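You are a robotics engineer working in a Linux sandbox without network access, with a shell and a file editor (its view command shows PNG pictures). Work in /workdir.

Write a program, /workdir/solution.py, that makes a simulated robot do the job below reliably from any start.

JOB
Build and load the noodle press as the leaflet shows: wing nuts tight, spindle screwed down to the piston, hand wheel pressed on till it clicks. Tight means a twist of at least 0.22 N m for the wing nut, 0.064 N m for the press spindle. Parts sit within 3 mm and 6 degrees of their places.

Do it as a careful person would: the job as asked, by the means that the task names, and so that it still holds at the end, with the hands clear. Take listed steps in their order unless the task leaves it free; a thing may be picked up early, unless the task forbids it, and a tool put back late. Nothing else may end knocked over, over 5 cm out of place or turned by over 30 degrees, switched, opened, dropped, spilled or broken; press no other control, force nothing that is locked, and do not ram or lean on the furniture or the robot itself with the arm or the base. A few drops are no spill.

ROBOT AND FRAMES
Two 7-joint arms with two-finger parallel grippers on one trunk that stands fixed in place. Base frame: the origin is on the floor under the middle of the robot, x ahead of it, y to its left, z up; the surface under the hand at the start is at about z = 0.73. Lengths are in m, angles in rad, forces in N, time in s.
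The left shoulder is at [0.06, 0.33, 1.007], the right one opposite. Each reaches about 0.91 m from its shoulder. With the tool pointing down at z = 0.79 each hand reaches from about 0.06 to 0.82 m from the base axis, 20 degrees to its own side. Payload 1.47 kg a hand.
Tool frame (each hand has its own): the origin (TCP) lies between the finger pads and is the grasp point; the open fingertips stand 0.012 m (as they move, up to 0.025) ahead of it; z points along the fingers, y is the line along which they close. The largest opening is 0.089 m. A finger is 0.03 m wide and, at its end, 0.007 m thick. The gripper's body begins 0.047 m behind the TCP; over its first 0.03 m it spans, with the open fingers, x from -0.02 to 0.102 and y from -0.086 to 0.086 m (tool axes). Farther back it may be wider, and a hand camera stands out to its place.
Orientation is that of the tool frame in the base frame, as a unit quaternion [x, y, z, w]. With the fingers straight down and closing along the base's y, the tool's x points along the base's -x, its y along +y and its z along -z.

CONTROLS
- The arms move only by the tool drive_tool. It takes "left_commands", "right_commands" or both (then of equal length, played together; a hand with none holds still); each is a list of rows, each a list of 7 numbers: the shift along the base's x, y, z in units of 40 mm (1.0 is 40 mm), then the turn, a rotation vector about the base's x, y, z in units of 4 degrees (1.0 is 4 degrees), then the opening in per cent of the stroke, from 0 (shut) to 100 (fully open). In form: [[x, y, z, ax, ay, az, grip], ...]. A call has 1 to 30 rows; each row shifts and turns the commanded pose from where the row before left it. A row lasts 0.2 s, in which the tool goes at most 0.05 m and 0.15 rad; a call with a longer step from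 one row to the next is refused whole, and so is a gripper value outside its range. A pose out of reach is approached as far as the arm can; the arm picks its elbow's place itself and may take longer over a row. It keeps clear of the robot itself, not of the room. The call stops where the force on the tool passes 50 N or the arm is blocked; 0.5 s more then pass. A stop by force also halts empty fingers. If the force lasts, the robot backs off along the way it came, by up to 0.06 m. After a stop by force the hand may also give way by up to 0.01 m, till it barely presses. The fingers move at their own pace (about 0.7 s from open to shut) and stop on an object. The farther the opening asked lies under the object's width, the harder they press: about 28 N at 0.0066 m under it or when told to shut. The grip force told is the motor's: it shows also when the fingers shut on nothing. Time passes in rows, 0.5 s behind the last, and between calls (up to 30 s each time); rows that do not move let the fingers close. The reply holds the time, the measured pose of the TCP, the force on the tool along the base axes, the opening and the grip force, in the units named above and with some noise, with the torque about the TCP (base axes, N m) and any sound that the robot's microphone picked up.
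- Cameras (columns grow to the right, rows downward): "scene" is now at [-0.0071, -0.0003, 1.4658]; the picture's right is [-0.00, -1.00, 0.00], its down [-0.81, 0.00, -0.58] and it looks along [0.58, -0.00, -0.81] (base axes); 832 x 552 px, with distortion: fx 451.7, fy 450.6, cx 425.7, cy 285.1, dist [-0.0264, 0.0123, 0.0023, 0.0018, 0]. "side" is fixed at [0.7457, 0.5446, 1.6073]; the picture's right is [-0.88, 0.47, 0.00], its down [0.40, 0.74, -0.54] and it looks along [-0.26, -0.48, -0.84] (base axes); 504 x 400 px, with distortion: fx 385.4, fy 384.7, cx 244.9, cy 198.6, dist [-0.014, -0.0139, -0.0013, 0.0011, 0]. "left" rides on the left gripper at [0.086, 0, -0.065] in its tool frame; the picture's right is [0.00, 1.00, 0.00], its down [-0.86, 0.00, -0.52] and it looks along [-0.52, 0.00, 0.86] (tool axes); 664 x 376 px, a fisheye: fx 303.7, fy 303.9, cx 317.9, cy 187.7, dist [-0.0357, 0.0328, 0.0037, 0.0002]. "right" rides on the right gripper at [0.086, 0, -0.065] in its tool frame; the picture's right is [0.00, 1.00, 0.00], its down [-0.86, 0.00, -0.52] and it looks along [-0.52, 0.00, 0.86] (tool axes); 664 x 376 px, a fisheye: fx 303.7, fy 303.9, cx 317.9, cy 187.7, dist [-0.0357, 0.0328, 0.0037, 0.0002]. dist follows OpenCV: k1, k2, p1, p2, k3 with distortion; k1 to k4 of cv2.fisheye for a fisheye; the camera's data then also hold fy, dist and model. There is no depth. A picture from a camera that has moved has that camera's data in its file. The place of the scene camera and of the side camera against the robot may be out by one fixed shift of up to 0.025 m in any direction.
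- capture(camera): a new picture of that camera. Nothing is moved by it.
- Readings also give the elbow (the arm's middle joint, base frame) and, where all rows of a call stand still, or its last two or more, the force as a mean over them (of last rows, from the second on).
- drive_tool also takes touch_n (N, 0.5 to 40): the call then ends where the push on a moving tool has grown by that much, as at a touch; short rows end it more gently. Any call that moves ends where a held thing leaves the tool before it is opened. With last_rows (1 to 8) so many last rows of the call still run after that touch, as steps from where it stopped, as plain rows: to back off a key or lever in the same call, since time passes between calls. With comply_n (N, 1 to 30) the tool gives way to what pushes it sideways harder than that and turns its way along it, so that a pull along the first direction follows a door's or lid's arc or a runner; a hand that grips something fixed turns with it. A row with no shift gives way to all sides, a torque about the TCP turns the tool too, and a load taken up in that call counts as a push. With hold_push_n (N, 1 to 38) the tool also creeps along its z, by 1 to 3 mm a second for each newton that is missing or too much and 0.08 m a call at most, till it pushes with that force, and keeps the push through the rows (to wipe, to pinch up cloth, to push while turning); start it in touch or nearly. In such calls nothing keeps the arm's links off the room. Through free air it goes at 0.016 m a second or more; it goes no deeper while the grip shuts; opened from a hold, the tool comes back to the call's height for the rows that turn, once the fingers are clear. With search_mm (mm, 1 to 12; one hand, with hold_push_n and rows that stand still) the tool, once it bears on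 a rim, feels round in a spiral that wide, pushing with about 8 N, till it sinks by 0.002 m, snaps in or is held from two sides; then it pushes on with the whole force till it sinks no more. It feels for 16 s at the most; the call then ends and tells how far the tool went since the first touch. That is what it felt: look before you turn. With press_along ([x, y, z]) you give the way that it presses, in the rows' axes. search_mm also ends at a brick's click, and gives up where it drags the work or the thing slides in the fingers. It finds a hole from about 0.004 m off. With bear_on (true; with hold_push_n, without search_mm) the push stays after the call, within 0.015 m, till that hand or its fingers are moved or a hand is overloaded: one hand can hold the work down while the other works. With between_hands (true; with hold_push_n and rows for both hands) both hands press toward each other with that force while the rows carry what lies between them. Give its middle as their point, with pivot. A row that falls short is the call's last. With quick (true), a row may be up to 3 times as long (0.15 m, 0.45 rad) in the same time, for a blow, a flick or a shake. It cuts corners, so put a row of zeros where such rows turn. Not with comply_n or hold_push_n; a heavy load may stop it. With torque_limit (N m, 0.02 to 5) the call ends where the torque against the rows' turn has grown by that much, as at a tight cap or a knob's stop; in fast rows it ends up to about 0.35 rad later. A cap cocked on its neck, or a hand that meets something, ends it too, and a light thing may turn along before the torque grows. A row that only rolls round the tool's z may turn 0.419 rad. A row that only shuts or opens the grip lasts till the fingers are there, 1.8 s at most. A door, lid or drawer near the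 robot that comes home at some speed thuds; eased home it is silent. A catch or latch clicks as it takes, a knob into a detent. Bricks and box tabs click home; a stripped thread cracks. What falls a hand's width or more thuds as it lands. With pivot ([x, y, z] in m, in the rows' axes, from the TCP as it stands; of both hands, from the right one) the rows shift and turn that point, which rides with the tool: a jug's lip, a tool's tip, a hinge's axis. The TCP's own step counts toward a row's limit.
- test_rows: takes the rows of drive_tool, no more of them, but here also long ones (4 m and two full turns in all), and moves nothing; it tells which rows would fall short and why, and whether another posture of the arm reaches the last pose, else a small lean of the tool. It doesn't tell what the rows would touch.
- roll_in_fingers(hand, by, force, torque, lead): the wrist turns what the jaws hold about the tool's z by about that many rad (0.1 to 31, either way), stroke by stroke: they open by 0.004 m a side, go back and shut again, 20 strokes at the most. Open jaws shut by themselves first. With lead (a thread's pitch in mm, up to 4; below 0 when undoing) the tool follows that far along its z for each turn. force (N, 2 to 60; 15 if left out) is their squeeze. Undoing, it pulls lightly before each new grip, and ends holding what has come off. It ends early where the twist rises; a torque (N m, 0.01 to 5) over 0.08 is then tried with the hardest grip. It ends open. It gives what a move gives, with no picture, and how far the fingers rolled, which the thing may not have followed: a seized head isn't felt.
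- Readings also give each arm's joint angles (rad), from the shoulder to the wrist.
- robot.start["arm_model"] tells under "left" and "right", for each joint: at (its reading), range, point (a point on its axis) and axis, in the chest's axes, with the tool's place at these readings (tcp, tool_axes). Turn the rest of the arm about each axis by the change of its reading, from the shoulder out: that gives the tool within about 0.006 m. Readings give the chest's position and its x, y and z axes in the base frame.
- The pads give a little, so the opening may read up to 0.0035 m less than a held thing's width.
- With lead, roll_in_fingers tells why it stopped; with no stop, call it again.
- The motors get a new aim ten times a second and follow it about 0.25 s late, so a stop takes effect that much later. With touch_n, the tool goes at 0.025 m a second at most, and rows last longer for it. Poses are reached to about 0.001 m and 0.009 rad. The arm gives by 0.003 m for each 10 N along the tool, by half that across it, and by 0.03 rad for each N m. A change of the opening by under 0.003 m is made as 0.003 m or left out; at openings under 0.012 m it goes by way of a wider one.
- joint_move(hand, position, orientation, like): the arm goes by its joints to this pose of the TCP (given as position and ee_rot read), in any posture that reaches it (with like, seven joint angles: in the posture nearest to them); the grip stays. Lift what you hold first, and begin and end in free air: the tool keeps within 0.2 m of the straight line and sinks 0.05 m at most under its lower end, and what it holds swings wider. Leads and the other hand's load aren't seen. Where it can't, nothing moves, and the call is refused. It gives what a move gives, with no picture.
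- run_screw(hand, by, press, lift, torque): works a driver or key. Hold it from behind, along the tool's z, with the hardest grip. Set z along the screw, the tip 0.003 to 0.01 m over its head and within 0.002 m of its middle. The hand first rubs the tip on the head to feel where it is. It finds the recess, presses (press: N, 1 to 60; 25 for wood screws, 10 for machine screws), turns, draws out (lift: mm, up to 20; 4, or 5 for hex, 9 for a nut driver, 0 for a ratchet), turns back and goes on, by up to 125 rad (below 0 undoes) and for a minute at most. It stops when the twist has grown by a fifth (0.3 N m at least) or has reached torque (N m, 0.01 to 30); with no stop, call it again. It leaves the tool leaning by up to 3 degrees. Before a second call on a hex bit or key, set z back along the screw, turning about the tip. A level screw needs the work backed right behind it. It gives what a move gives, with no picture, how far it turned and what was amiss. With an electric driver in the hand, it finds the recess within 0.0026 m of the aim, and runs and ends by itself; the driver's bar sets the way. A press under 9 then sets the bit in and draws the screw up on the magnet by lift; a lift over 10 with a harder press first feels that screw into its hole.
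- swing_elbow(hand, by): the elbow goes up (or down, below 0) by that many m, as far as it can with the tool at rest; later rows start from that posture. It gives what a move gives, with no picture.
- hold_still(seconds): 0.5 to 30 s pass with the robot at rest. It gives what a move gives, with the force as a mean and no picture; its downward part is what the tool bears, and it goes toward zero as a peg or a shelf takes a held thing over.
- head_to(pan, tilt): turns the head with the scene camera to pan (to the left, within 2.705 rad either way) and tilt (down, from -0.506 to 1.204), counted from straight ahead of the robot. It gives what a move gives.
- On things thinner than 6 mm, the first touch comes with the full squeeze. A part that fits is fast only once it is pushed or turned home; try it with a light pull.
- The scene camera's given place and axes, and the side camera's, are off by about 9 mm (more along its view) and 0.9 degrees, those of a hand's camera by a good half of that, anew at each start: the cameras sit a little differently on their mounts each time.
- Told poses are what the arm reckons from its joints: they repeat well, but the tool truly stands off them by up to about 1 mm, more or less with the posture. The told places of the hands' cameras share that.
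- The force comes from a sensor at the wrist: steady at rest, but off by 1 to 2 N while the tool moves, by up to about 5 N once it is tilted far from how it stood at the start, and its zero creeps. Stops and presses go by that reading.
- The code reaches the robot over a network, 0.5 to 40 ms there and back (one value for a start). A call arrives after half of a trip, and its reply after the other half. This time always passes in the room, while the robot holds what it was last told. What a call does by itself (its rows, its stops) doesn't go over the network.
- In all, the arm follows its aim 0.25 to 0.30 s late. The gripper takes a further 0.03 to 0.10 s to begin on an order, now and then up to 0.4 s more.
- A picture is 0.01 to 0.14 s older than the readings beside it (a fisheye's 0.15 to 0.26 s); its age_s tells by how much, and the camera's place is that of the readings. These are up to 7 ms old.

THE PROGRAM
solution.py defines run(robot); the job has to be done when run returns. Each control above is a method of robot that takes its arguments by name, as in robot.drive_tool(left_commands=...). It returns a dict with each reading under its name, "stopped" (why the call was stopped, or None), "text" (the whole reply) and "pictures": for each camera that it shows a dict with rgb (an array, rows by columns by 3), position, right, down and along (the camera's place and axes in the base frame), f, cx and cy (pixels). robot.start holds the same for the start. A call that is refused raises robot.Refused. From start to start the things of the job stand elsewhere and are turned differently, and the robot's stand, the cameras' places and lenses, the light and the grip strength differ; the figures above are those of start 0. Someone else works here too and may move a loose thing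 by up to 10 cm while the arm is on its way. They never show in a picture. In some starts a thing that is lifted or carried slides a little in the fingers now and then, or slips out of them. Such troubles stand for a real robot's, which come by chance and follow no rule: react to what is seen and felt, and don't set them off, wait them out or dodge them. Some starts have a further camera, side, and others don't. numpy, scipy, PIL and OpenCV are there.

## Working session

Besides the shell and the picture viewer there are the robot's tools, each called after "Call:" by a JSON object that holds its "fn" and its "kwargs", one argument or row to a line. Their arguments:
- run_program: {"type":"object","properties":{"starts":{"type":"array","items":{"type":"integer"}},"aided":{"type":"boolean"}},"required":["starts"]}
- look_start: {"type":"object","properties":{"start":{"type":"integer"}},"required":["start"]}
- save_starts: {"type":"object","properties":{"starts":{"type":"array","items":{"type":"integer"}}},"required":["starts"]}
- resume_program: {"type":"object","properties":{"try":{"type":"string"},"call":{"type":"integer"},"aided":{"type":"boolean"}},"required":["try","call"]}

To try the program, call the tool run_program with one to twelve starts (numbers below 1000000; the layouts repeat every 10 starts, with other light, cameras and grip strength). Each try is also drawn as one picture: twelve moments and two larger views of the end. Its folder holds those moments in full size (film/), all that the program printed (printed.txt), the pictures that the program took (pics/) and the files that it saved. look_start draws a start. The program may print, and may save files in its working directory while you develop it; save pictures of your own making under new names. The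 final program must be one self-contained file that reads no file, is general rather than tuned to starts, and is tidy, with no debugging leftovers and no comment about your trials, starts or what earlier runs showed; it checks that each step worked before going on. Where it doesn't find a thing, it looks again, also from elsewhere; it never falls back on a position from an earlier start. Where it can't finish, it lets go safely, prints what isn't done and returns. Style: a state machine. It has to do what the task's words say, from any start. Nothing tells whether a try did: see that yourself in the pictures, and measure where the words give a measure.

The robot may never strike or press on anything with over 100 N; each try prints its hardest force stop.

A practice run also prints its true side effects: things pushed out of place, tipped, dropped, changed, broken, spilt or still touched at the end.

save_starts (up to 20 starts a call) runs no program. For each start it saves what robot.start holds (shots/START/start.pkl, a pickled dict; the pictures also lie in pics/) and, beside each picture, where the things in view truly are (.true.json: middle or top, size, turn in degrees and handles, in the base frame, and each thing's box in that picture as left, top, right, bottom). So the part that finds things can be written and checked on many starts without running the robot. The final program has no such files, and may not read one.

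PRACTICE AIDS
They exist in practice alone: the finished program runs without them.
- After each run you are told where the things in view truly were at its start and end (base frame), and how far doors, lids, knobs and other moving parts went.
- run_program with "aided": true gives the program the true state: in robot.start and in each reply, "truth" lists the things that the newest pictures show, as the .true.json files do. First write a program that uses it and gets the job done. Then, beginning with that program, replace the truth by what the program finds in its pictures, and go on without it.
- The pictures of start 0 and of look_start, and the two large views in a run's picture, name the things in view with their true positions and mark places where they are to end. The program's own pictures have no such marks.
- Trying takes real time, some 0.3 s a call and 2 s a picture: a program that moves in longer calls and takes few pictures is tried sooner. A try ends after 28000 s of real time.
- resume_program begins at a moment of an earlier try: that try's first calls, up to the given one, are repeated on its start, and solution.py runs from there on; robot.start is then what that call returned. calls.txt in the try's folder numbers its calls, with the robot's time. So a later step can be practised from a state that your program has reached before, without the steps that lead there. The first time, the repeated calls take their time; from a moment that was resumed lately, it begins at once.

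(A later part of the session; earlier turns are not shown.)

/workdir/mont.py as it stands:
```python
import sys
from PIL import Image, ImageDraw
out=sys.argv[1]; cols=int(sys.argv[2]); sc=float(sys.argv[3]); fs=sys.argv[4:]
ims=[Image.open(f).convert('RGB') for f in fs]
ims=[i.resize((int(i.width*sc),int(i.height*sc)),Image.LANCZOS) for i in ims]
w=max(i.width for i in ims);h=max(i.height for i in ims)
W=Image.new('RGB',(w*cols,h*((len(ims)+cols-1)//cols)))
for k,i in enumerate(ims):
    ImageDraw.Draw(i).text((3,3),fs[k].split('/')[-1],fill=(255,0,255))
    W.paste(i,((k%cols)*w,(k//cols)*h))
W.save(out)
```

View /workdir/tmp/a.png

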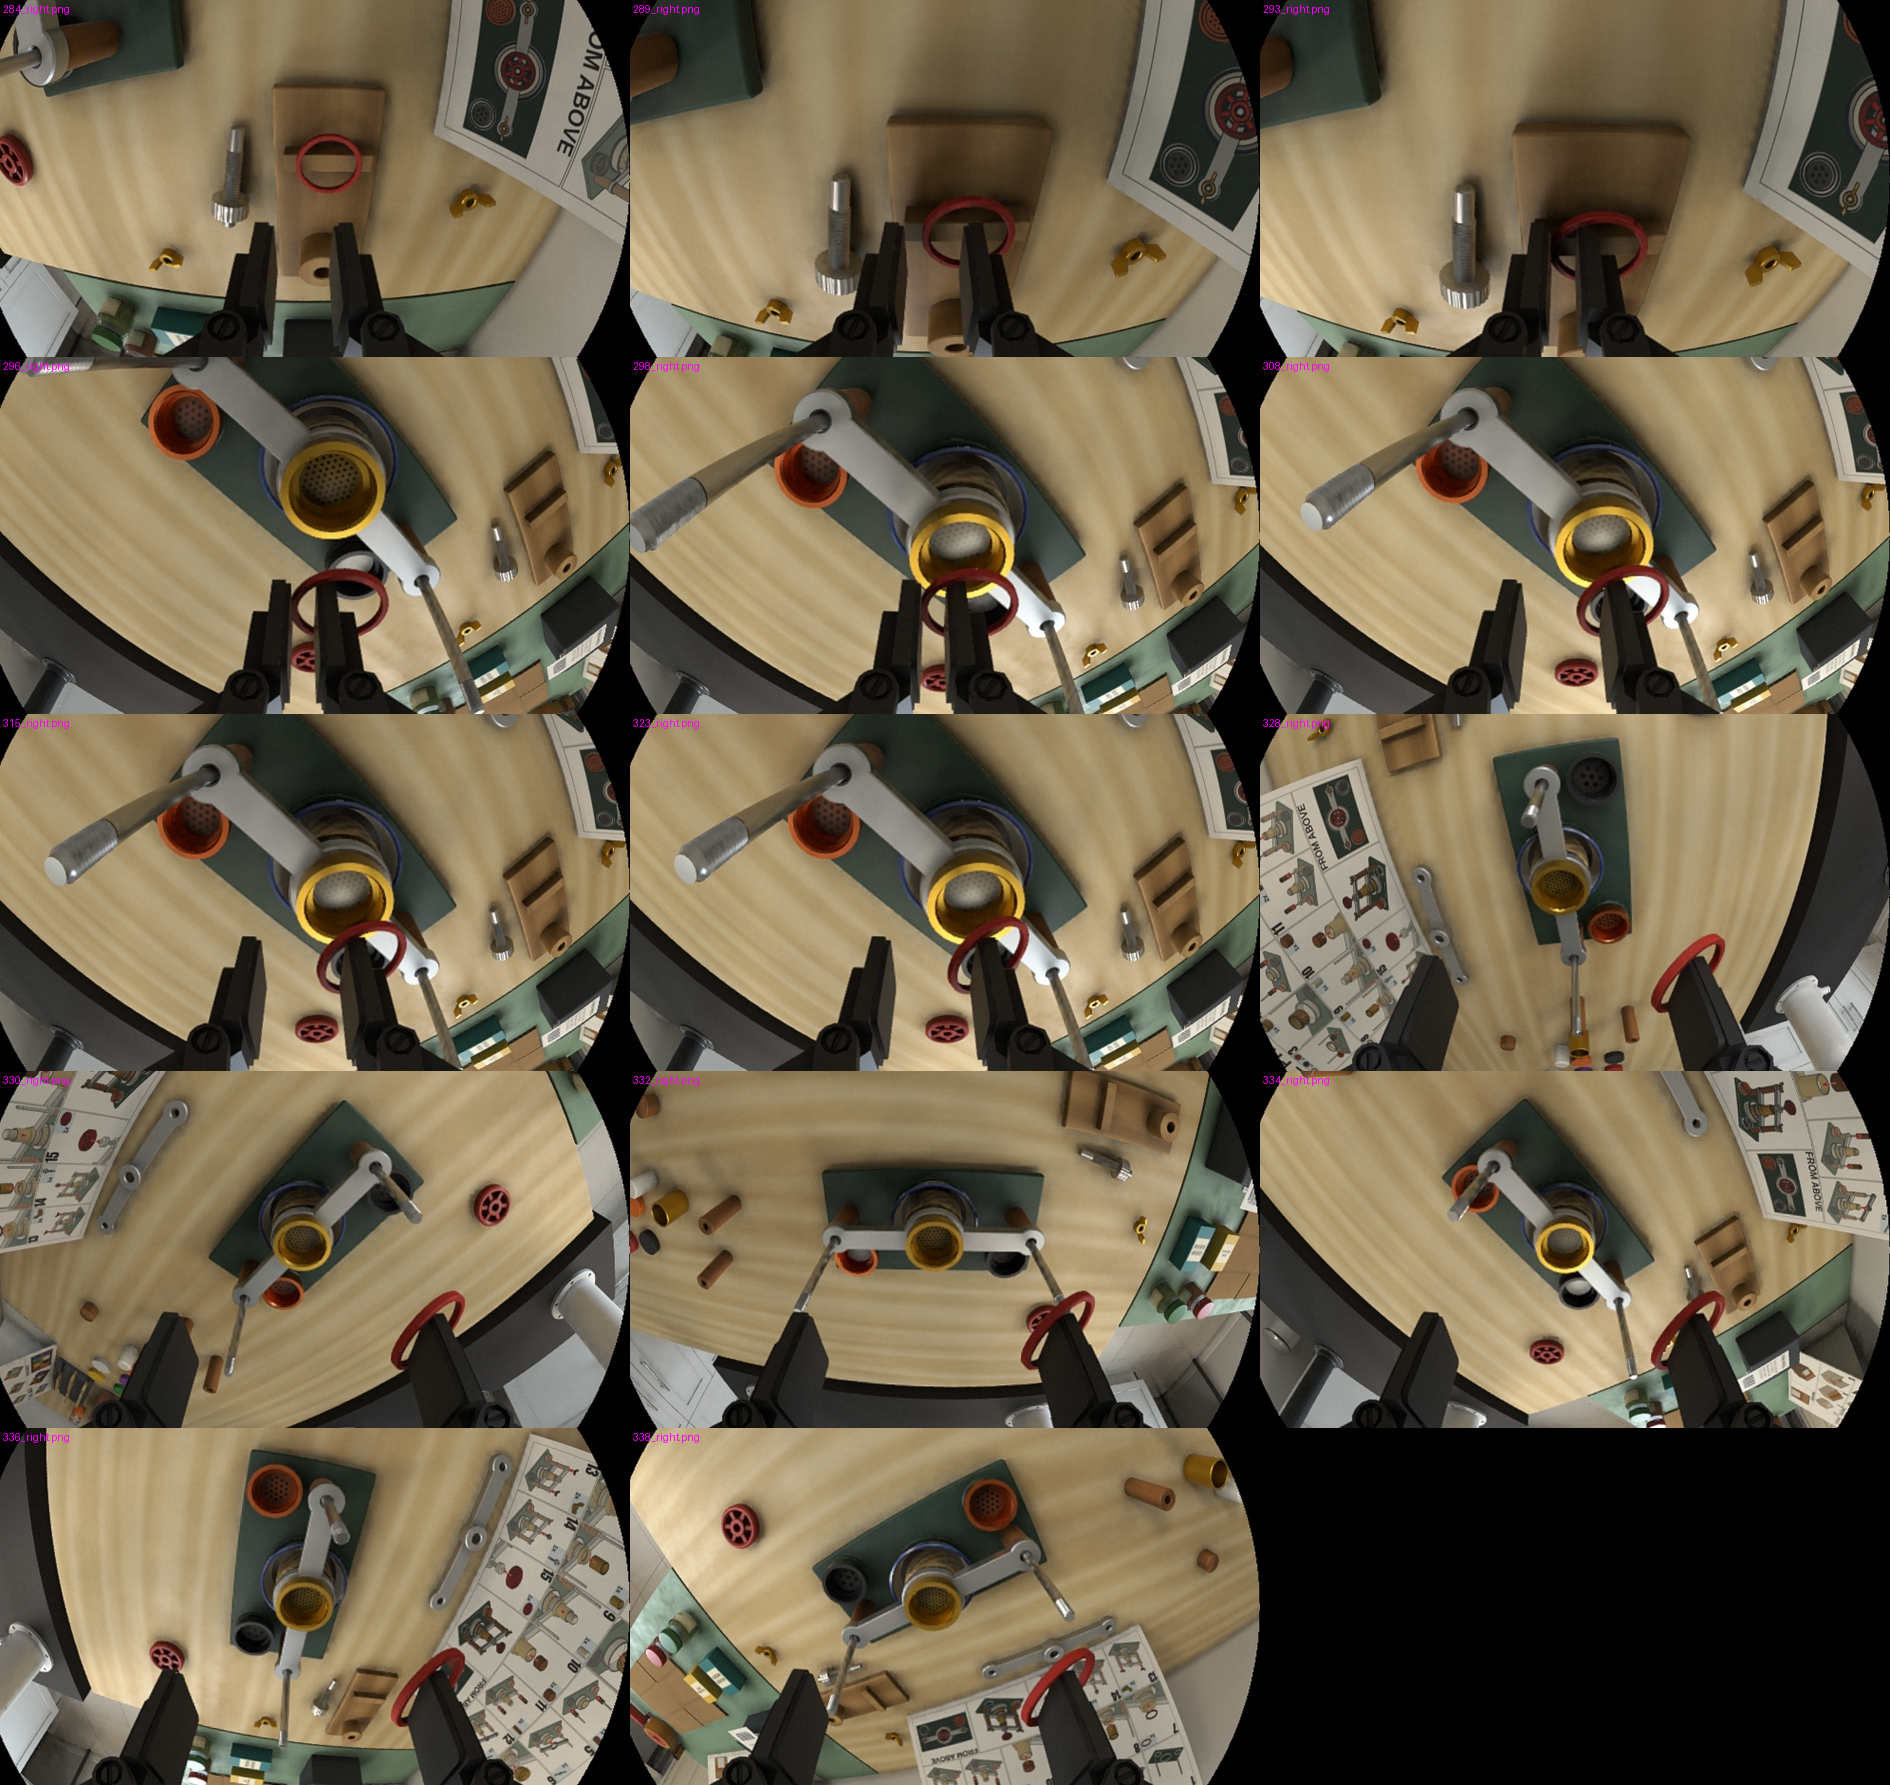

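```bash
cd /workdir; P=runs/031_start72/pics; ls $P | grep png | sort -n | awk -F_ '$1>575 && $1<720' | tr '\n' ' '; sed -n '255,290p' runs/031_start72/calls.txt | tr '\n' ';'
```

```text
577_right.png 582_left.png 585_left.png 587_left.png 589_left.png 591_left.png 593_left.png 595_left.png 597_left.png 599_left.png 601_left.png 606_right.png 608_right.png 610_right.png 612_right.png 614_right.png 616_right.png 618_right.png 621_right.png 623_right.png 625_right.png 629_left.png 631_left.png 633_left.png 635_left.png 637_left.png 639_left.png 641_left.png 643_left.png 646_left.png 648_left.png 653_right.png 655_right.png 657_right.png 659_right.png 661_right.png 663_right.png 665_right.png 667_right.png 669_right.png 671_right.png 677_left.png 682_left.png 686_left.png 689_left.png 691_left.png 700_left.png 703_left.png 707_left.png 709_left.png 712_left.png 714_left.png 719_left.png 255 499.2 s capture;256 501.4 s drive_tool;257 505.7 s drive_tool;258 505.7 s capture;259 507.1 s drive_tool;260 507.1 s capture;261 508.9 s drive_tool;262 510.2 s drive_tool;263 511.6 s drive_tool;264 515.9 s drive_tool;265 517.1 s drive_tool;266 518.5 s drive_tool;267 519.8 s drive_tool;268 522.4 s drive_tool;269 522.4 s capture;270 523.8 s drive_tool;271 525.4 s drive_tool;272 530.6 s drive_tool;273 532.2 s drive_tool;274 533.5 s drive_tool;275 535.9 s drive_tool;276 535.9 s capture;277 537.3 s drive_tool;278 538.9 s drive_tool;279 544.1 s drive_tool;280 545.5 s drive_tool;281 547.1 s drive_tool;282 549.5 s drive_tool;283 549.5 s capture;284 550.7 s drive_tool;285 552.6 s drive_tool;286 553.5 s swing_elbow;287 558.9 s drive_tool;288 558.9 s capture;289 561.5 s drive_tool;290 561.5 s capture;
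```

```bash
cd /workdir; P=runs/031_start72/pics; python3 mont.py tmp/a.png 3 0.9 $P/{577,606,618,625,653,659,665,671}_right.png $P/{677,682,686,689,691,700,703}_left.png
```

```text
(no output)
```

View /workdir/tmp/a.png

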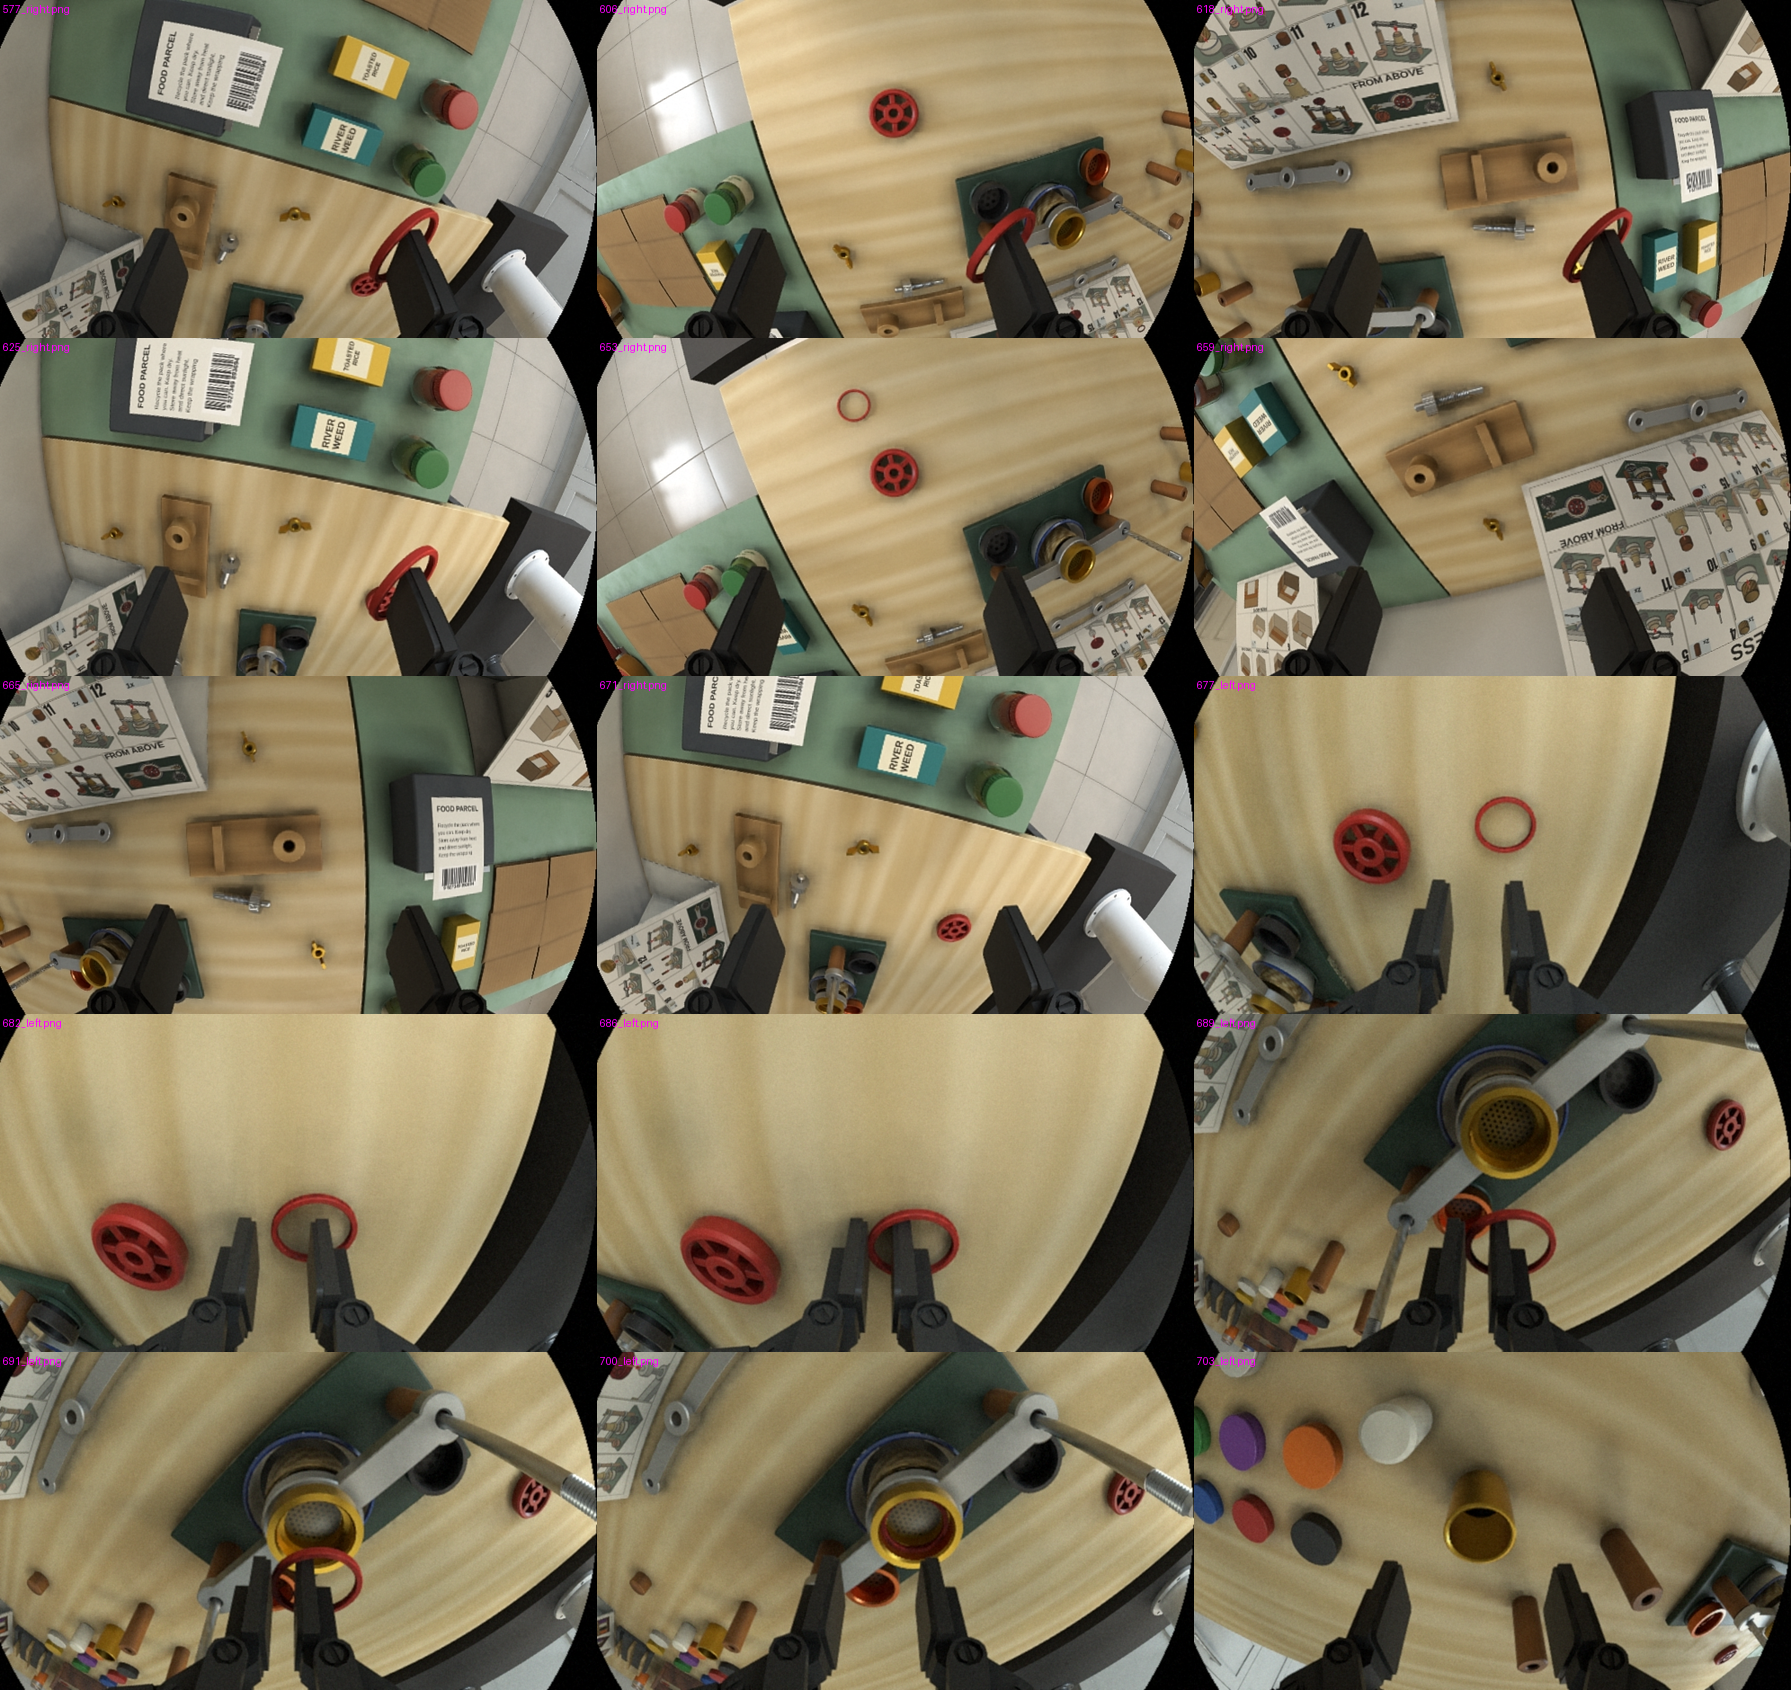

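```bash
cd /workdir; for f in runs/0{1,2,3}*_start*/printed.txt; do grep -a -H -E "does not stay|does not go into|not seen where" $f | cut -c1-120; done | sort | uniq -c | tail -40; ls runs | wc -l; sed -n 1,200p devtail.py
```

```text
      1 runs/011_start1/printed.txt:sieve: the part does not go into its seat
      3 runs/011_start4/printed.txt:seal: the part does not go into its seat
      1 runs/011_start8/printed.txt:bowl: the part does not go into its seat
      4 runs/011_start9/printed.txt:seal: the part does not go into its seat
      1 runs/025_start50/printed.txt:short pillar: the part does not go into its seat
      1 runs/025_start54/printed.txt:copper die: the part is not seen where it was left
      2 runs/031_start70/printed.txt:yoke: the part does not go into its seat
      1 runs/031_start70/printed.txt:yoke: the part is not seen where it was left
      1 runs/031_start72/printed.txt:seal: the seal does not stay in the die
147


# ================= DEV
import pickle, time, traceback, os
np.set_printoptions(precision=2, suppress=True, linewidth=200)
cv2.setNumThreads(1)
import ctypes
    for _f in ('scipy_openblas_set_num_threads64_', 'scipy_openblas_set_num_threads', 'openblas_set_num_threads'):
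        if hasattr(ctypes.CDLL(_l), _f): getattr(ctypes.CDLL(_l), _f)(1)
LOG = open('log.txt', 'w', buffering=1)
def log(*a): LOG.write(' '.join(map(str, a)) + '\n')
class Proxy:
    def __init__(s, r, n=0): s.r = r; s.n = n; s.start = dict(r.start, pictures=pickle.load(open('/workdir/shots/0/start.pkl', 'rb'))['pictures']) if RESUME else r.start; s.Refused = r.Refused; s.t = r.start['time']; s.truth = None
    def __getattr__(s, name):
        if name.startswith('__'): raise AttributeError(name)
        f = getattr(s.r, name)
        def call(**k):
            s.n += 1
            try: r = f(**k)
            except s.Refused as e: log(f'  #{s.n} {name} REFUSED', e); raise
            h = k.get('hand') or ('left' if 'left_commands' in k else 'right')
            if name == 'capture': log(f'  #{s.n} capture'); s.truth = r.get('truth')
            elif name == 'test_rows': log(f'  #{s.n} test', r['text'][:300].replace('\n', ' '))
            else:
                s.t = r['time']
                extra = [l for l in r['text'].split('\n') if not l.startswith(('left_', 'right_', 'time', 'chest', 'head', 'stopped', 'stops so far')) and 'joints allow' not in l]
                o = {a: b for a, b in k.items() if not a.endswith('commands')}
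                log(f"  #{s.n} t{r['time']:.0f} {'' if name == 'drive_tool' else name} {h[0]} n{len(k.get(h + '_commands', []))} {o or ''}", r[h + '_position'], 'F', r.get(h + '_mean force', r[h + '_contact_force']), 'T', r[h + '_torque'], 'w', r[h + '_width'], r[h + '_finger_force'], 'q', np.degrees(np.array(r[h + '_joint angles'])[[0, 1, 2, 4, 6]]).round().astype(int), (r['stopped'] or '')[:70], *extra)
            return r
        return call
LOOKS = []
TN = {'noodle press base':'base','noodle bowl':'bowl','bamboo sieve':'sieve','ring yoke':'yoke','press bridge':'bridge','red seal':'seal','brass barrel':'barrel','rice dough':'dough','wooden piston':'piston'}
_look = Arm.look
def look(self):
    v = _look(self); v.n = self.robot.n; T = self.robot.truth
    LOOKS.append(dict(n=v.n, arm=self.name, tool=v.tool, opening=v.opening, mount=self.mount, state=getattr(JOB, 'now', ''), kind=JOB.plan and JOB.plan.thing.kind, held=None if JOB.held is None else JOB.held.copy(), things=[(t.kind, t.pose.copy()) for t in JOB.bench.things], truth=T))
    if T and JOB.plan and JOB.now not in ('search', 'survey', 'approach'):
        th = JOB.plan.thing if JOB.held is None else JOB.in_hand
        ds = [(np.array(t['centre']) - th.middle) * 1e3 for t in (T['things'] if isinstance(T, dict) else T) if TN.get(t['name'], t['name']) == th.kind and 'centre' in t]
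        if ds: log('    truth-belief', min(ds, key=np.linalg.norm).round(1))
    return v
Arm.look = look
_fitted = fitted
def fitted(thing, views, known, reach, freedoms=None, least_colour=0.0):
    r = _fitted(thing, views, known, reach, freedoms, least_colour)
    if JOB.now not in ('survey', 'search') or (JOB.plan and thing is JOB.plan.thing): log(f'    fit {thing.kind} {r.score:.2f} d', (r.pose[:3, 3] - thing.pose[:3, 3]) * 1e3, 'rot', Rotation.from_matrix(r.pose[:3, :3] @ thing.pose[:3, :3].T).as_rotvec(degrees=True), 'at', r.pose[:3, 3].round(4).tolist())
    return r
_sight_hold = Job.sight_hold
def sight_hold(self, view, held, reach):
    r = _sight_hold(self, view, held, reach)
    log(f'    inhand {r.kind} {reach} {r.score:.2f} d', (r.pose[:3, 3] - held[:3, 3]) * 1e3, 'rot', Rotation.from_matrix(r.pose[:3, :3] @ held[:3, :3].T).as_rotvec(degrees=True))
    return r
Job.sight_hold = sight_hold
def desc(arm, t):
    p = arm.posture(t); return f"sw{np.degrees(np.linalg.norm(p[3:6])):.0f} r{np.degrees(p[6]):.0f} s{arm.stretch(t):.3f} b{arm.bend(t):.2f}"
def snapshot(job):
    B = job.bench
    return dict(things=[(t.kind, t.pose) for t in B.things], clutter=B.clutter, placed=[B.things.index(t) for t in B.built], fastened=job.fastened, mounts=[a.mount for a in job.arms], woods=[a.wood for a in job.arms], aims=[a.aim for a in job.arms], openings=[a.opening for a in job.arms], n=job.robot.n)
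def restore(job, d):
    B = job.bench; B.things = [Thing(k, p) for k, p in d['things']]; B.clutter = d['clutter']; B.built = [B.things[i] for i in d.get('placed', [])]
    job.fastened = d.get('fastened', False); job.robot.n = d.get('n', 0)
    for a, m in zip(job.arms, d['mounts']): a.mount = m
    for a, m in zip(job.arms, d.get('woods', [])): a.wood = m
    for a, aim, o in zip(job.arms, d.get('aims', []), d.get('openings', [])): a.aim, a.opening = aim, o
SNAPS = []
def wrap(name):
    f = getattr(Job, name)
    def g(self):
        self.now = name; t0 = time.process_time(); n0 = self.robot.n; done = len(self.bench.built)
        if name == 'choose':
            SNAPS.append(snapshot(self)); save()
            if done >= STOP or self.robot.t - self.robot.start['time'] > TMAX: return self.finish
        log(f'{name} [{done}] {self.step.kind} #{self.robot.n}')
        try: r = f(self)
        except Trouble as e: log('  TROUBLE', e); raise
        if name == 'choose' and self.plan:
            p = self.plan; G = p.grasp.pose; tip = carry(G, (0, 0, fingertip(p.grasp.width))); z = G[:3, 2]
            log(f"  PLAN {p.thing.kind} {'D' if not p.seat else 'F' if p.seat.final else 'P' if p.seat.on_press else 'S'} {p.arm.name} cost {p.grasp.cost+p.take.cost+p.leave.cost:.1f} ({p.grasp.cost:.1f} {p.take.cost:.1f} {p.leave.cost:.1f}) w {p.grasp.width} lean {np.degrees(np.arctan2(-z[0],-z[2])):.0f}/{np.degrees(np.arcsin(z[1])):.0f} tip {(tip*1e3).round()} drop {p.leave.drop} | {desc(p.arm,p.take.part@G)} | {desc(p.arm,p.leave.part@G)} cpu {time.process_time()-t0:.1f}")
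        if name in ('insert', 'screw', 'tighten'):
            d = (self.in_hand.pose - self.plan.leave.part)[:3, 3] * 1e3
            log(f'    height {self.plan.thing.kind}{"" if name == "insert" else " " + name} {d[2]:.1f} drop {self.plan.leave.drop*1e3} off', d[:2], 'calls', self.robot.n - n0, 'offset', np.array(self.bench.offset(self.in_hand, self.step)) * (1e3, 1e3, 1))
        if name in ('survey', 'search'): log('  found', [(t.kind, 'MISSING' if t.missing else '', t.middle.round(3).tolist(), round(tilt_of(t.pose))) for t in self.bench.things if name == 'survey' or t.missing or t is self.plan.thing], f'cpu {time.process_time()-t0:.1f}')
        return r
    g.__name__ = name
    setattr(Job, name, g)
for _n in STATES:
    if hasattr(Job, _n): wrap(_n)
def save(): pickle.dump(dict(snaps=SNAPS, looks=LOOKS), open('dev.pkl', 'wb'))
def which(robot):
    import glob
    P = {int(f.split('/')[-2]): pickle.load(open(f, 'rb'))['pictures']['scene']['position'] for f in glob.glob('/workdir/shots/*/start.pkl')}
    return min(P, key=lambda k: np.abs(np.subtract(P[k], robot.start['pictures']['scene']['position'])).sum())
def print(*a): log('PRINT', *a)
def run(robot):
    import builtins
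    log(os.getcwd())
    global JOB
    JOB = job = Job(Proxy(robot)); job.now = ''
    try:
        state = None
        if PRELOAD:
            job.k = which(robot); restore(job, pickle.load(open(f'/workdir/tmp/pre_{job.k}.pkl', 'rb'))); state = job.choose
        job.steps = [s for s in job.steps if s.kind not in SKIP]
        if RESUME:
            ds = [d for f in RESUME for d in pickle.load(open(f'/workdir/runs/{f}/dev.pkl', 'rb'))['snaps']]
            d = min(ds, key=lambda d: sum(np.abs(a.pose - aim).sum() for a, aim in zip(job.arms, d['aims'])))
            restore(job, d); state = job.choose
        EXPERIMENT(job, state) if EXPERIMENT else job.run(state)
    except Exception:
        traceback.print_exc(file=LOG); builtins.print(traceback.format_exc()[-600:])
    save(); builtins.print('done', len(job.bench.built), 't', job.robot.t, 'cpu', round(time.process_time()), 'MB', __import__('resource').getrusage(0).ru_maxrss // 1024)
```

```bash
cd /workdir; P=runs/031_start70/pics; ls $P | grep png | sort -n | awk -F_ '$1>150 && $1<420' | tr '\n' ' '; cat vis.py | head -60
```

```text
152_left.png 156_left.png 158_left.png 162_left.png 164_left.png 169_left.png 173_left.png 177_left.png 179_left.png 183_left.png 185_left.png 197_left.png 202_left.png 206_left.png 208_left.png 212_left.png 214_left.png 226_left.png 232_right.png 236_right.png 238_right.png 241_right.png 243_right.png 253_right.png 262_right.png 272_right.png 282_right.png 287_right.png 292_left.png 296_left.png 299_left.png 302_left.png 304_left.png 314_left.png 323_left.png 333_left.png 342_left.png 348_left.png 352_right.png 356_right.png 359_right.png 362_right.png 364_right.png 374_right.png 389_right.png 391_right.png 393_right.png 395_right.png 402_left.png 405_left.png 407_left.png 409_left.png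 411_left.png 413_left.png 418_right.png import glob,pickle,json,time,sys
from PIL import Image
exec(''.join(open(f).read() for f in sorted(glob.glob('/workdir/src/*.py'))))
def mkview(c,mount=np.eye(4)):
    h=c['cam']; r=c['read']
    return View(c,frame(r[h+'_position'],Rotation.from_quat(r[h+'_ee_rot']).as_matrix()),r[h+'_width'],mount)
def crop(view,shape,pose,size=330,others=(),held=False,minhalf=0,more=()):
    px=view.project(carry(pose,shape.skin)); c=(px.min(0)+px.max(0))/2; half=max(minhalf,(px.max(0)-px.min(0)).max()/2*1.2+4)
    s=size/2/half; M=np.array([[-s,0,size/2+s*c[0]],[0,-s,size/2+s*c[1]]])
    im=cv2.warpAffine((255*(view.rgb/255)**0.75).astype(np.uint8),M,(size,size),flags=cv2.INTER_CUBIC)
    for (sh,po,he),col in zip([(shape,pose,held)]+list(more),[(0,255,255),(255,0,255),(0,255,0)]*9):
        e=Edges(view,sh,po,others,0,he)
        for p in e.pixels@M[:,:2].T+M[:,2]: cv2.circle(im,(int(p[0]*16),int(p[1]*16)),14,col,-1,cv2.LINE_AA,4)
    return im
def sheet(ims,n,f='/workdir/tmp/a.png'):
    ims=list(ims)
    while len(ims)%n: ims.append(ims[0]*0)
    Image.fromarray(np.vstack([np.hstack(ims[k:k+n]) for k in range(0,len(ims),n)])).save(f)
def label(im,t):
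    cv2.putText(im,t,(3,14),cv2.FONT_HERSHEY_SIMPLEX,0.45,(255,255,255),3); cv2.putText(im,t,(3,14),cv2.FONT_HERSHEY_SIMPLEX,0.45,(200,0,0),1); return im
TN={'noodle press base':'base','noodle bowl':'bowl','bamboo sieve':'sieve','ring yoke':'yoke','press bridge':'bridge','red seal':'seal','brass barrel':'barrel','rice dough':'dough','wooden piston':'piston'}
def truth(i):
    T={}
    for f in glob.glob(f'/workdir/shots/{i}/pics/*.true.json'):
        for t in json.load(open(f))['things']: T[(t['name'],tuple(t['centre']))]=t
    return [(TN.get(t['name'],t['name']),standing(*t['centre'][:2],t['foot_top_z'][0],t['yaw'])) for t in T.values()]
def survey(i):
    M=pickle.load(open('/workdir/tmp/mounts.pkl','rb'))
    return [mkview(c,M[i,c['cam']]) for c in pickle.load(open(f'/workdir/runs/005_start{i}/pics.pkl','rb'))[1:]]
def looks(run):
    d=pickle.load(open(f'/workdir/runs/{run}/dev.pkl','rb')); out={}
    fs=[f for f in sorted(glob.glob(f'/workdir/runs/{run}/pics/*.json'),key=lambda f:int(f.split('/')[-1].split('_')[0])) if 'true' not in f and f.endswith(('left.json','right.json'))]
    fs=[f for f in fs if not f.split('/')[-1].startswith('000_')][-len(d['looks']):]
    for L,f in zip(d['looks'],fs): L['file']=f; L['pic']=json.load(open(f)); out[L['n']]=L
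    return out
def lever(k,arm):
    r=pickle.load(open(f'/workdir/shots/{k}/start.pkl','rb')); p=r['pictures'][arm]
    return frame((np.array(p['position'])-r[arm+'_position'])@camera_axes(p))
@functools.cache
def wood_of(folder,arm):
    g=f'{folder}/000_{arm}'; p=json.load(open(g+'.json')); p['rgb']=np.array(Image.open(g+'.png').convert('RGB'))
    r=pickle.load(open('/workdir/shots/0/start.pkl','rb')); q=r['pictures'][arm]
    t0=frame(r[arm+'_position'],Rotation.from_quat(r[arm+'_ee_rot']).as_matrix()); c0=frame(q['position'],camera_axes(q))
    tool=frame(p['position'],camera_axes(p))@np.linalg.inv(c0)@t0
    return np.median(View(p,tool,0.089,frame((p['position']-tool[:3,3])@camera_axes(p))).colours_over_table(),0)
def lview(L,mount=None):
    p=dict(L['pic']); p['rgb']=np.array(Image.open(L['file'][:-4]+'png').convert('RGB'))
    if mount is None:
        mount=L['mount']
        if np.linalg.norm(mount[:3,3])<0.05: mount=lever(0,L['arm'])@mount
    return View(p,L['tool'],L['opening'],mount,wood_of(L['file'].rsplit('/',1)[0],L['arm']))
def lthings(L): return [Thing(k,p) for k,p in L['things']]
def overlay(L,kinds=None,scale=1):
    v=lview(L); im=cv2.resize((255*(v.rgb/255)**0.8).astype(np.uint8),None,fx=scale,fy=scale,interpolation=cv2.INTER_CUBIC); T=lthings(L)
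    items=[(t.shape,t.pose,False) for t in T if (kinds is None or t.kind in kinds) and t.kind!='leaflet']
    if L['held'] is not None: items.append((SHAPES[L['kind']],L['tool']@L['held'],True))
    for sh,po,he in items:
        e=Edges(v,sh,po,[(s,p) for s,p,_ in items if p is not po],0,he)
        for p in (e.pixels+0.5)*scale-0.5: cv2.circle(im,(int(p[0]*16),int(p[1]*16)),10,(255,0,255) if he else (0,255,255),-1,cv2.LINE_AA,4)
    return label(np.ascontiguousarray(im[::-1,::-1]),f"#{L['n']} {L['state']} {L['kind']}")
```

```bash
cd /workdir; grep -a -H -E "^PRINT.*(does not stay|does not go into|not seen where)" runs/0{1,2,3}*_start*/log.txt | cut -c1-120 | sort | uniq -c | tail -30; P=runs/031_start70/pics; python3 mont.py tmp/a.png 3 0.95 $P/{232,236,238,241,243,253,282,287}_right.png $P/{292,299,304,314,342,348}_left.png $P/352_right.png
```

```text
      1 runs/016_start0/log.txt:PRINT seal: the part is not seen where it was left
      1 runs/016_start1/log.txt:PRINT seal: the part is not seen where it was left
      2 runs/016_start2/log.txt:PRINT spindle: the part is not seen where it was left
      1 runs/016_start2/log.txt:PRINT wing nut: the part is not seen where it was left
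      1 runs/016_start3/log.txt:PRINT long pillar: the part does not go into its seat
      1 runs/016_start3/log.txt:PRINT seal: the part is not seen where it was left
      1 runs/016_start5/log.txt:PRINT bowl: the part is not seen where it was left
      1 runs/016_start7/log.txt:PRINT copper die: the part is not seen where it was left
      2 runs/016_start7/log.txt:PRINT wing nut: the part is not seen where it was left
      1 runs/016_start9/log.txt:PRINT spindle: the part is not seen where it was left
      2 runs/016_start9/log.txt:PRINT wing nut: the part is not seen where it was left
      2 runs/018_start9/log.txt:PRINT wheel: the part does not go into its seat
      1 runs/019_start23/log.txt:PRINT yoke: the part does not go into its seat
      1 runs/019_start26/log.txt:PRINT spindle: the part is not seen where it was left
      1 runs/020_start29/log.txt:PRINT copper die: the part is not seen where it was left
      1 runs/021_start33/log.txt:PRINT piston: the part is not seen where it was left
      1 runs/021_start36/log.txt:PRINT spindle: the part is not seen where it was left
      1 runs/021_start38/log.txt:PRINT wing nut: the part is not seen where it was left
      1 runs/023_start38/log.txt:PRINT spindle: the part is not seen where it was left
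      1 runs/024_start49/log.txt:PRINT long pillar: the part does not go into its seat
      1 runs/029_start61/log.txt:PRINT bridge: the part does not go into its seat
      1 runs/029_start61/log.txt:PRINT long pillar: the part does not go into its seat
      1 runs/029_start63/log.txt:PRINT short pillar: the part does not go into its seat
      1 runs/029_start68/log.txt:PRINT short pillar: the part does not go into its seat
```

View /workdir/tmp/a.png

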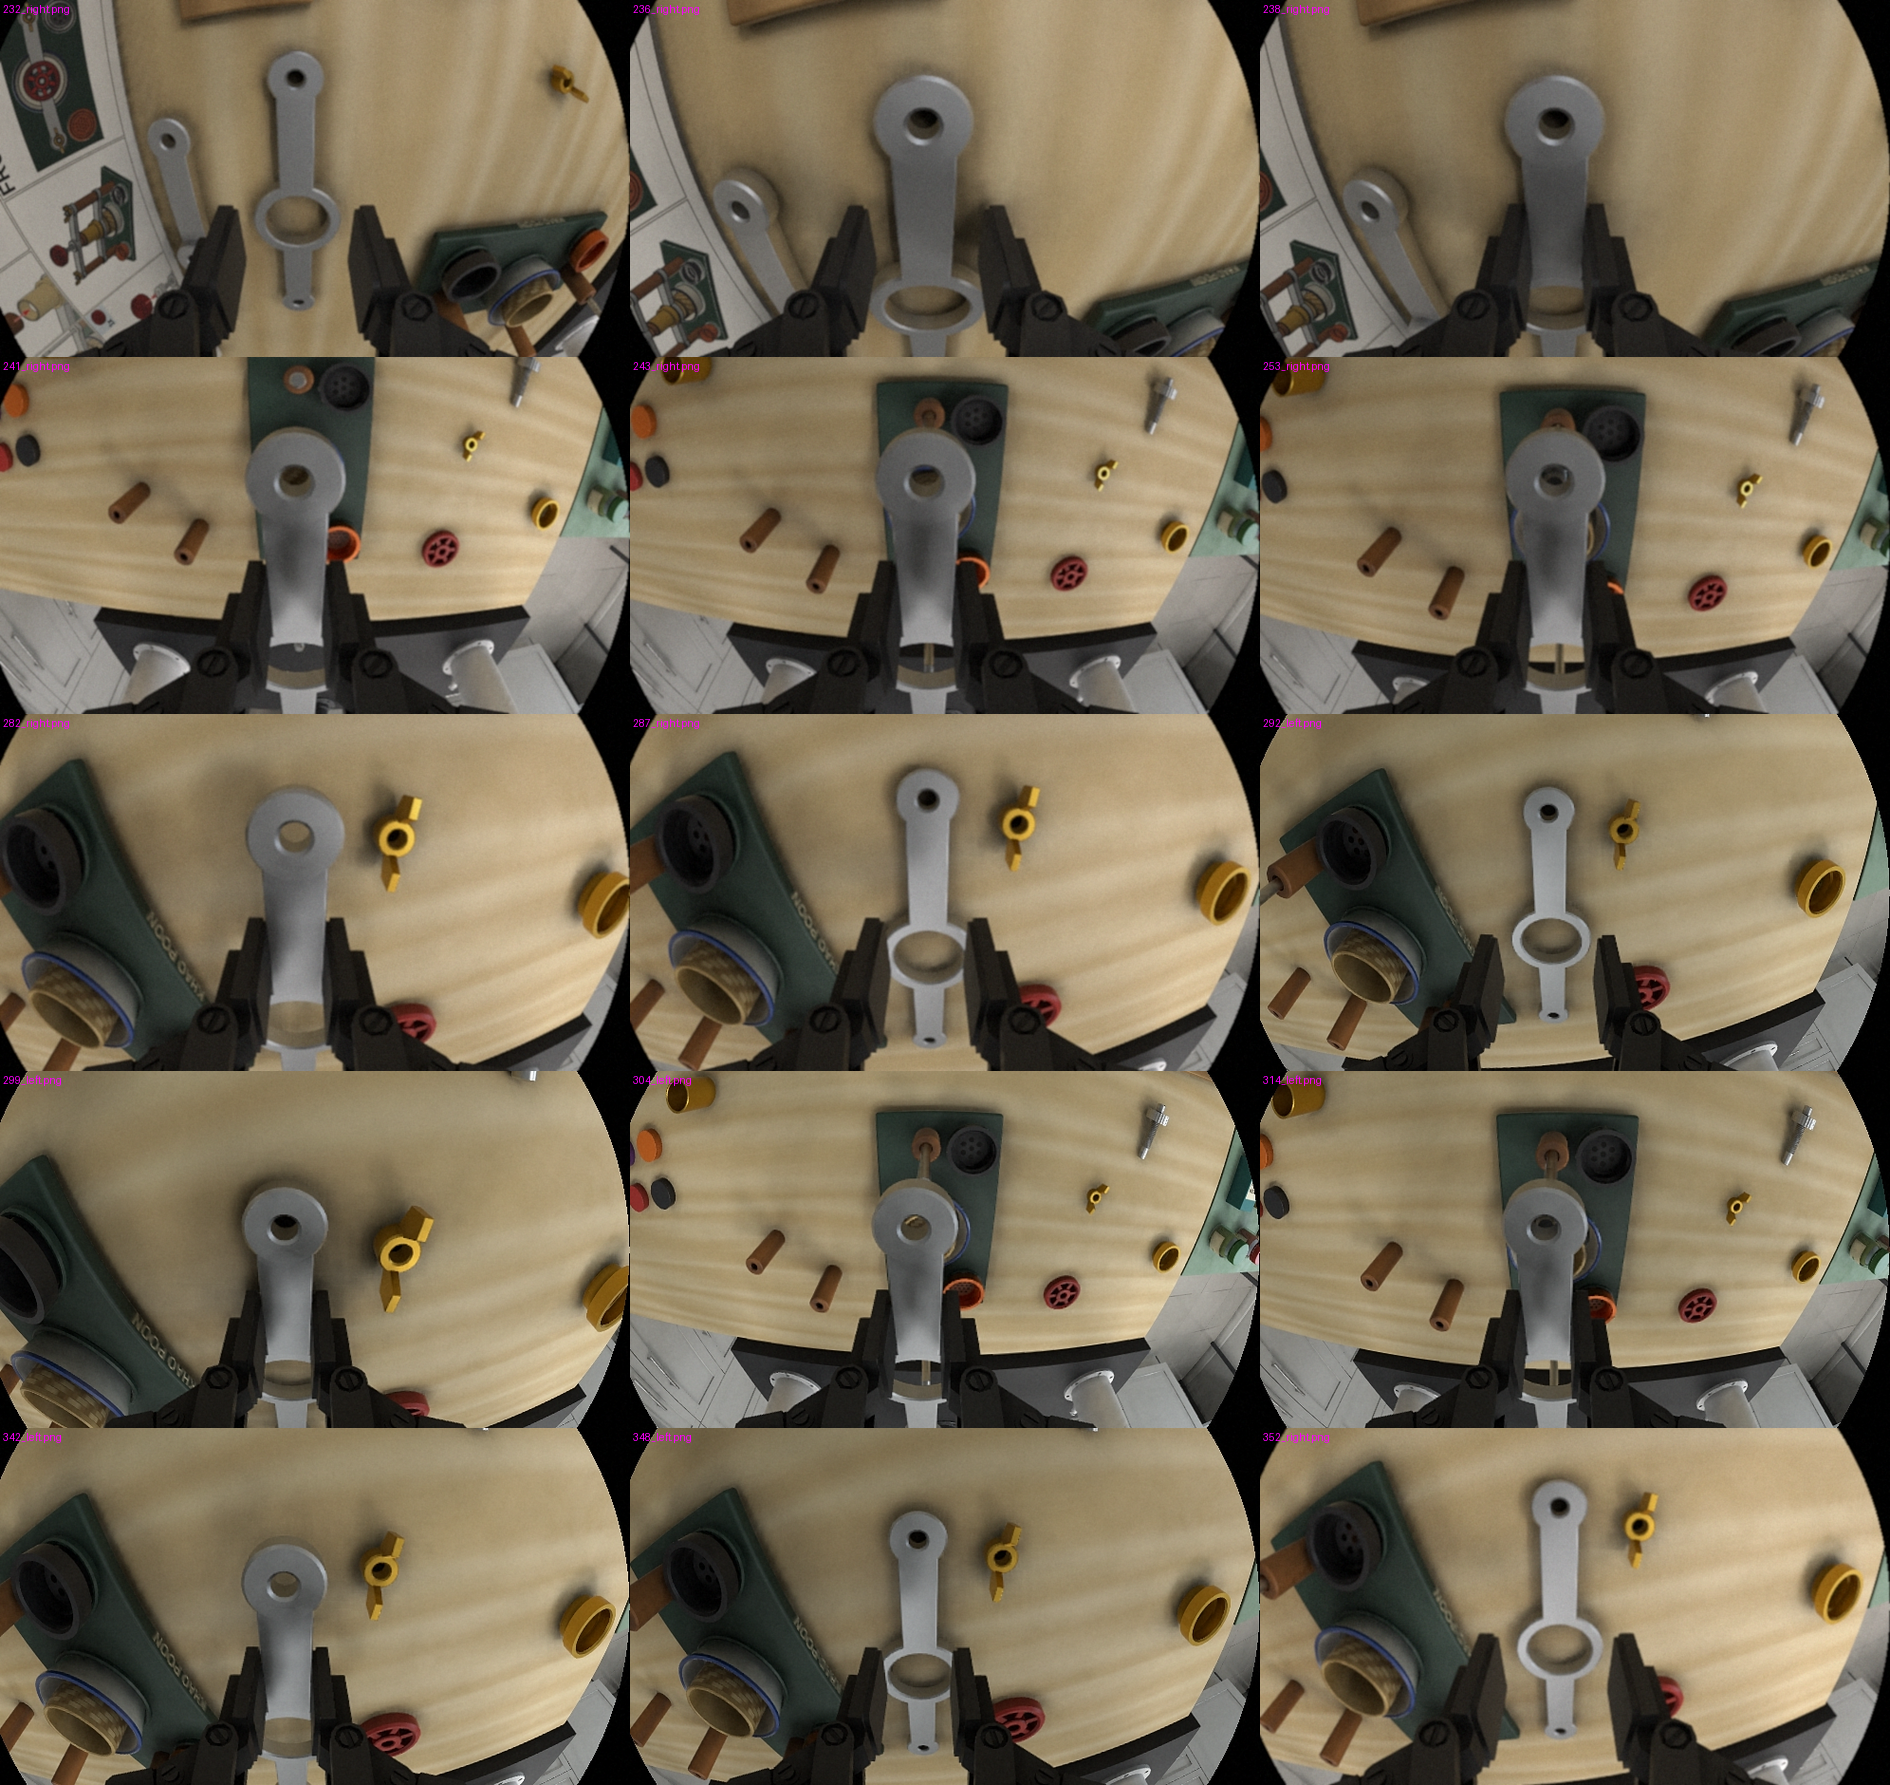

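```bash
cd /workdir; P=runs/031_start70/pics; python3 mont.py tmp/a.png 3 0.95 $P/{359,362,364,374,389,391,393,395}_right.png $P/{402,405,407,411}_left.png $P/418_right.png; ls $P | grep png | sort -n | awk -F_ '$1>410 && $1<470' | tr '\n' ' '; cat $P/243_right.json; cat $P/000_right.json
```

```text
411_left.png 413_left.png 418_right.png 422_right.png 425_right.png 429_right.png 431_right.png 436_right.png 439_right.png 443_right.png 447_right.png 450_right.png 452_right.png 462_right.png 467_left.png {"position": [0.5931, 0.047, 1.0317], "right": [0.0168, -0.9999, 0.0013], "down": [-0.8549, -0.0138, 0.5186], "along": [-0.5185, -0.0098, -0.855], "f": 303.7, "cx": 317.9, "cy": 187.7, "fy": 303.9, "dist": [-0.0357, 0.0328, 0.0037, 0.0002], "model": "fisheye", "age_s": 0.182}{"position": [0.4837, -0.202, 1.0452], "right": [-0.0012, 1.0, 0.001], "down": [0.8558, 0.0005, 0.5174], "along": [0.5174, 0.0014, -0.8558], "f": 303.7, "cx": 317.9, "cy": 187.7, "fy": 303.9, "dist": [-0.0357, 0.0328, 0.0037, 0.0002], "model": "fisheye", "age_s": 0.174}
```

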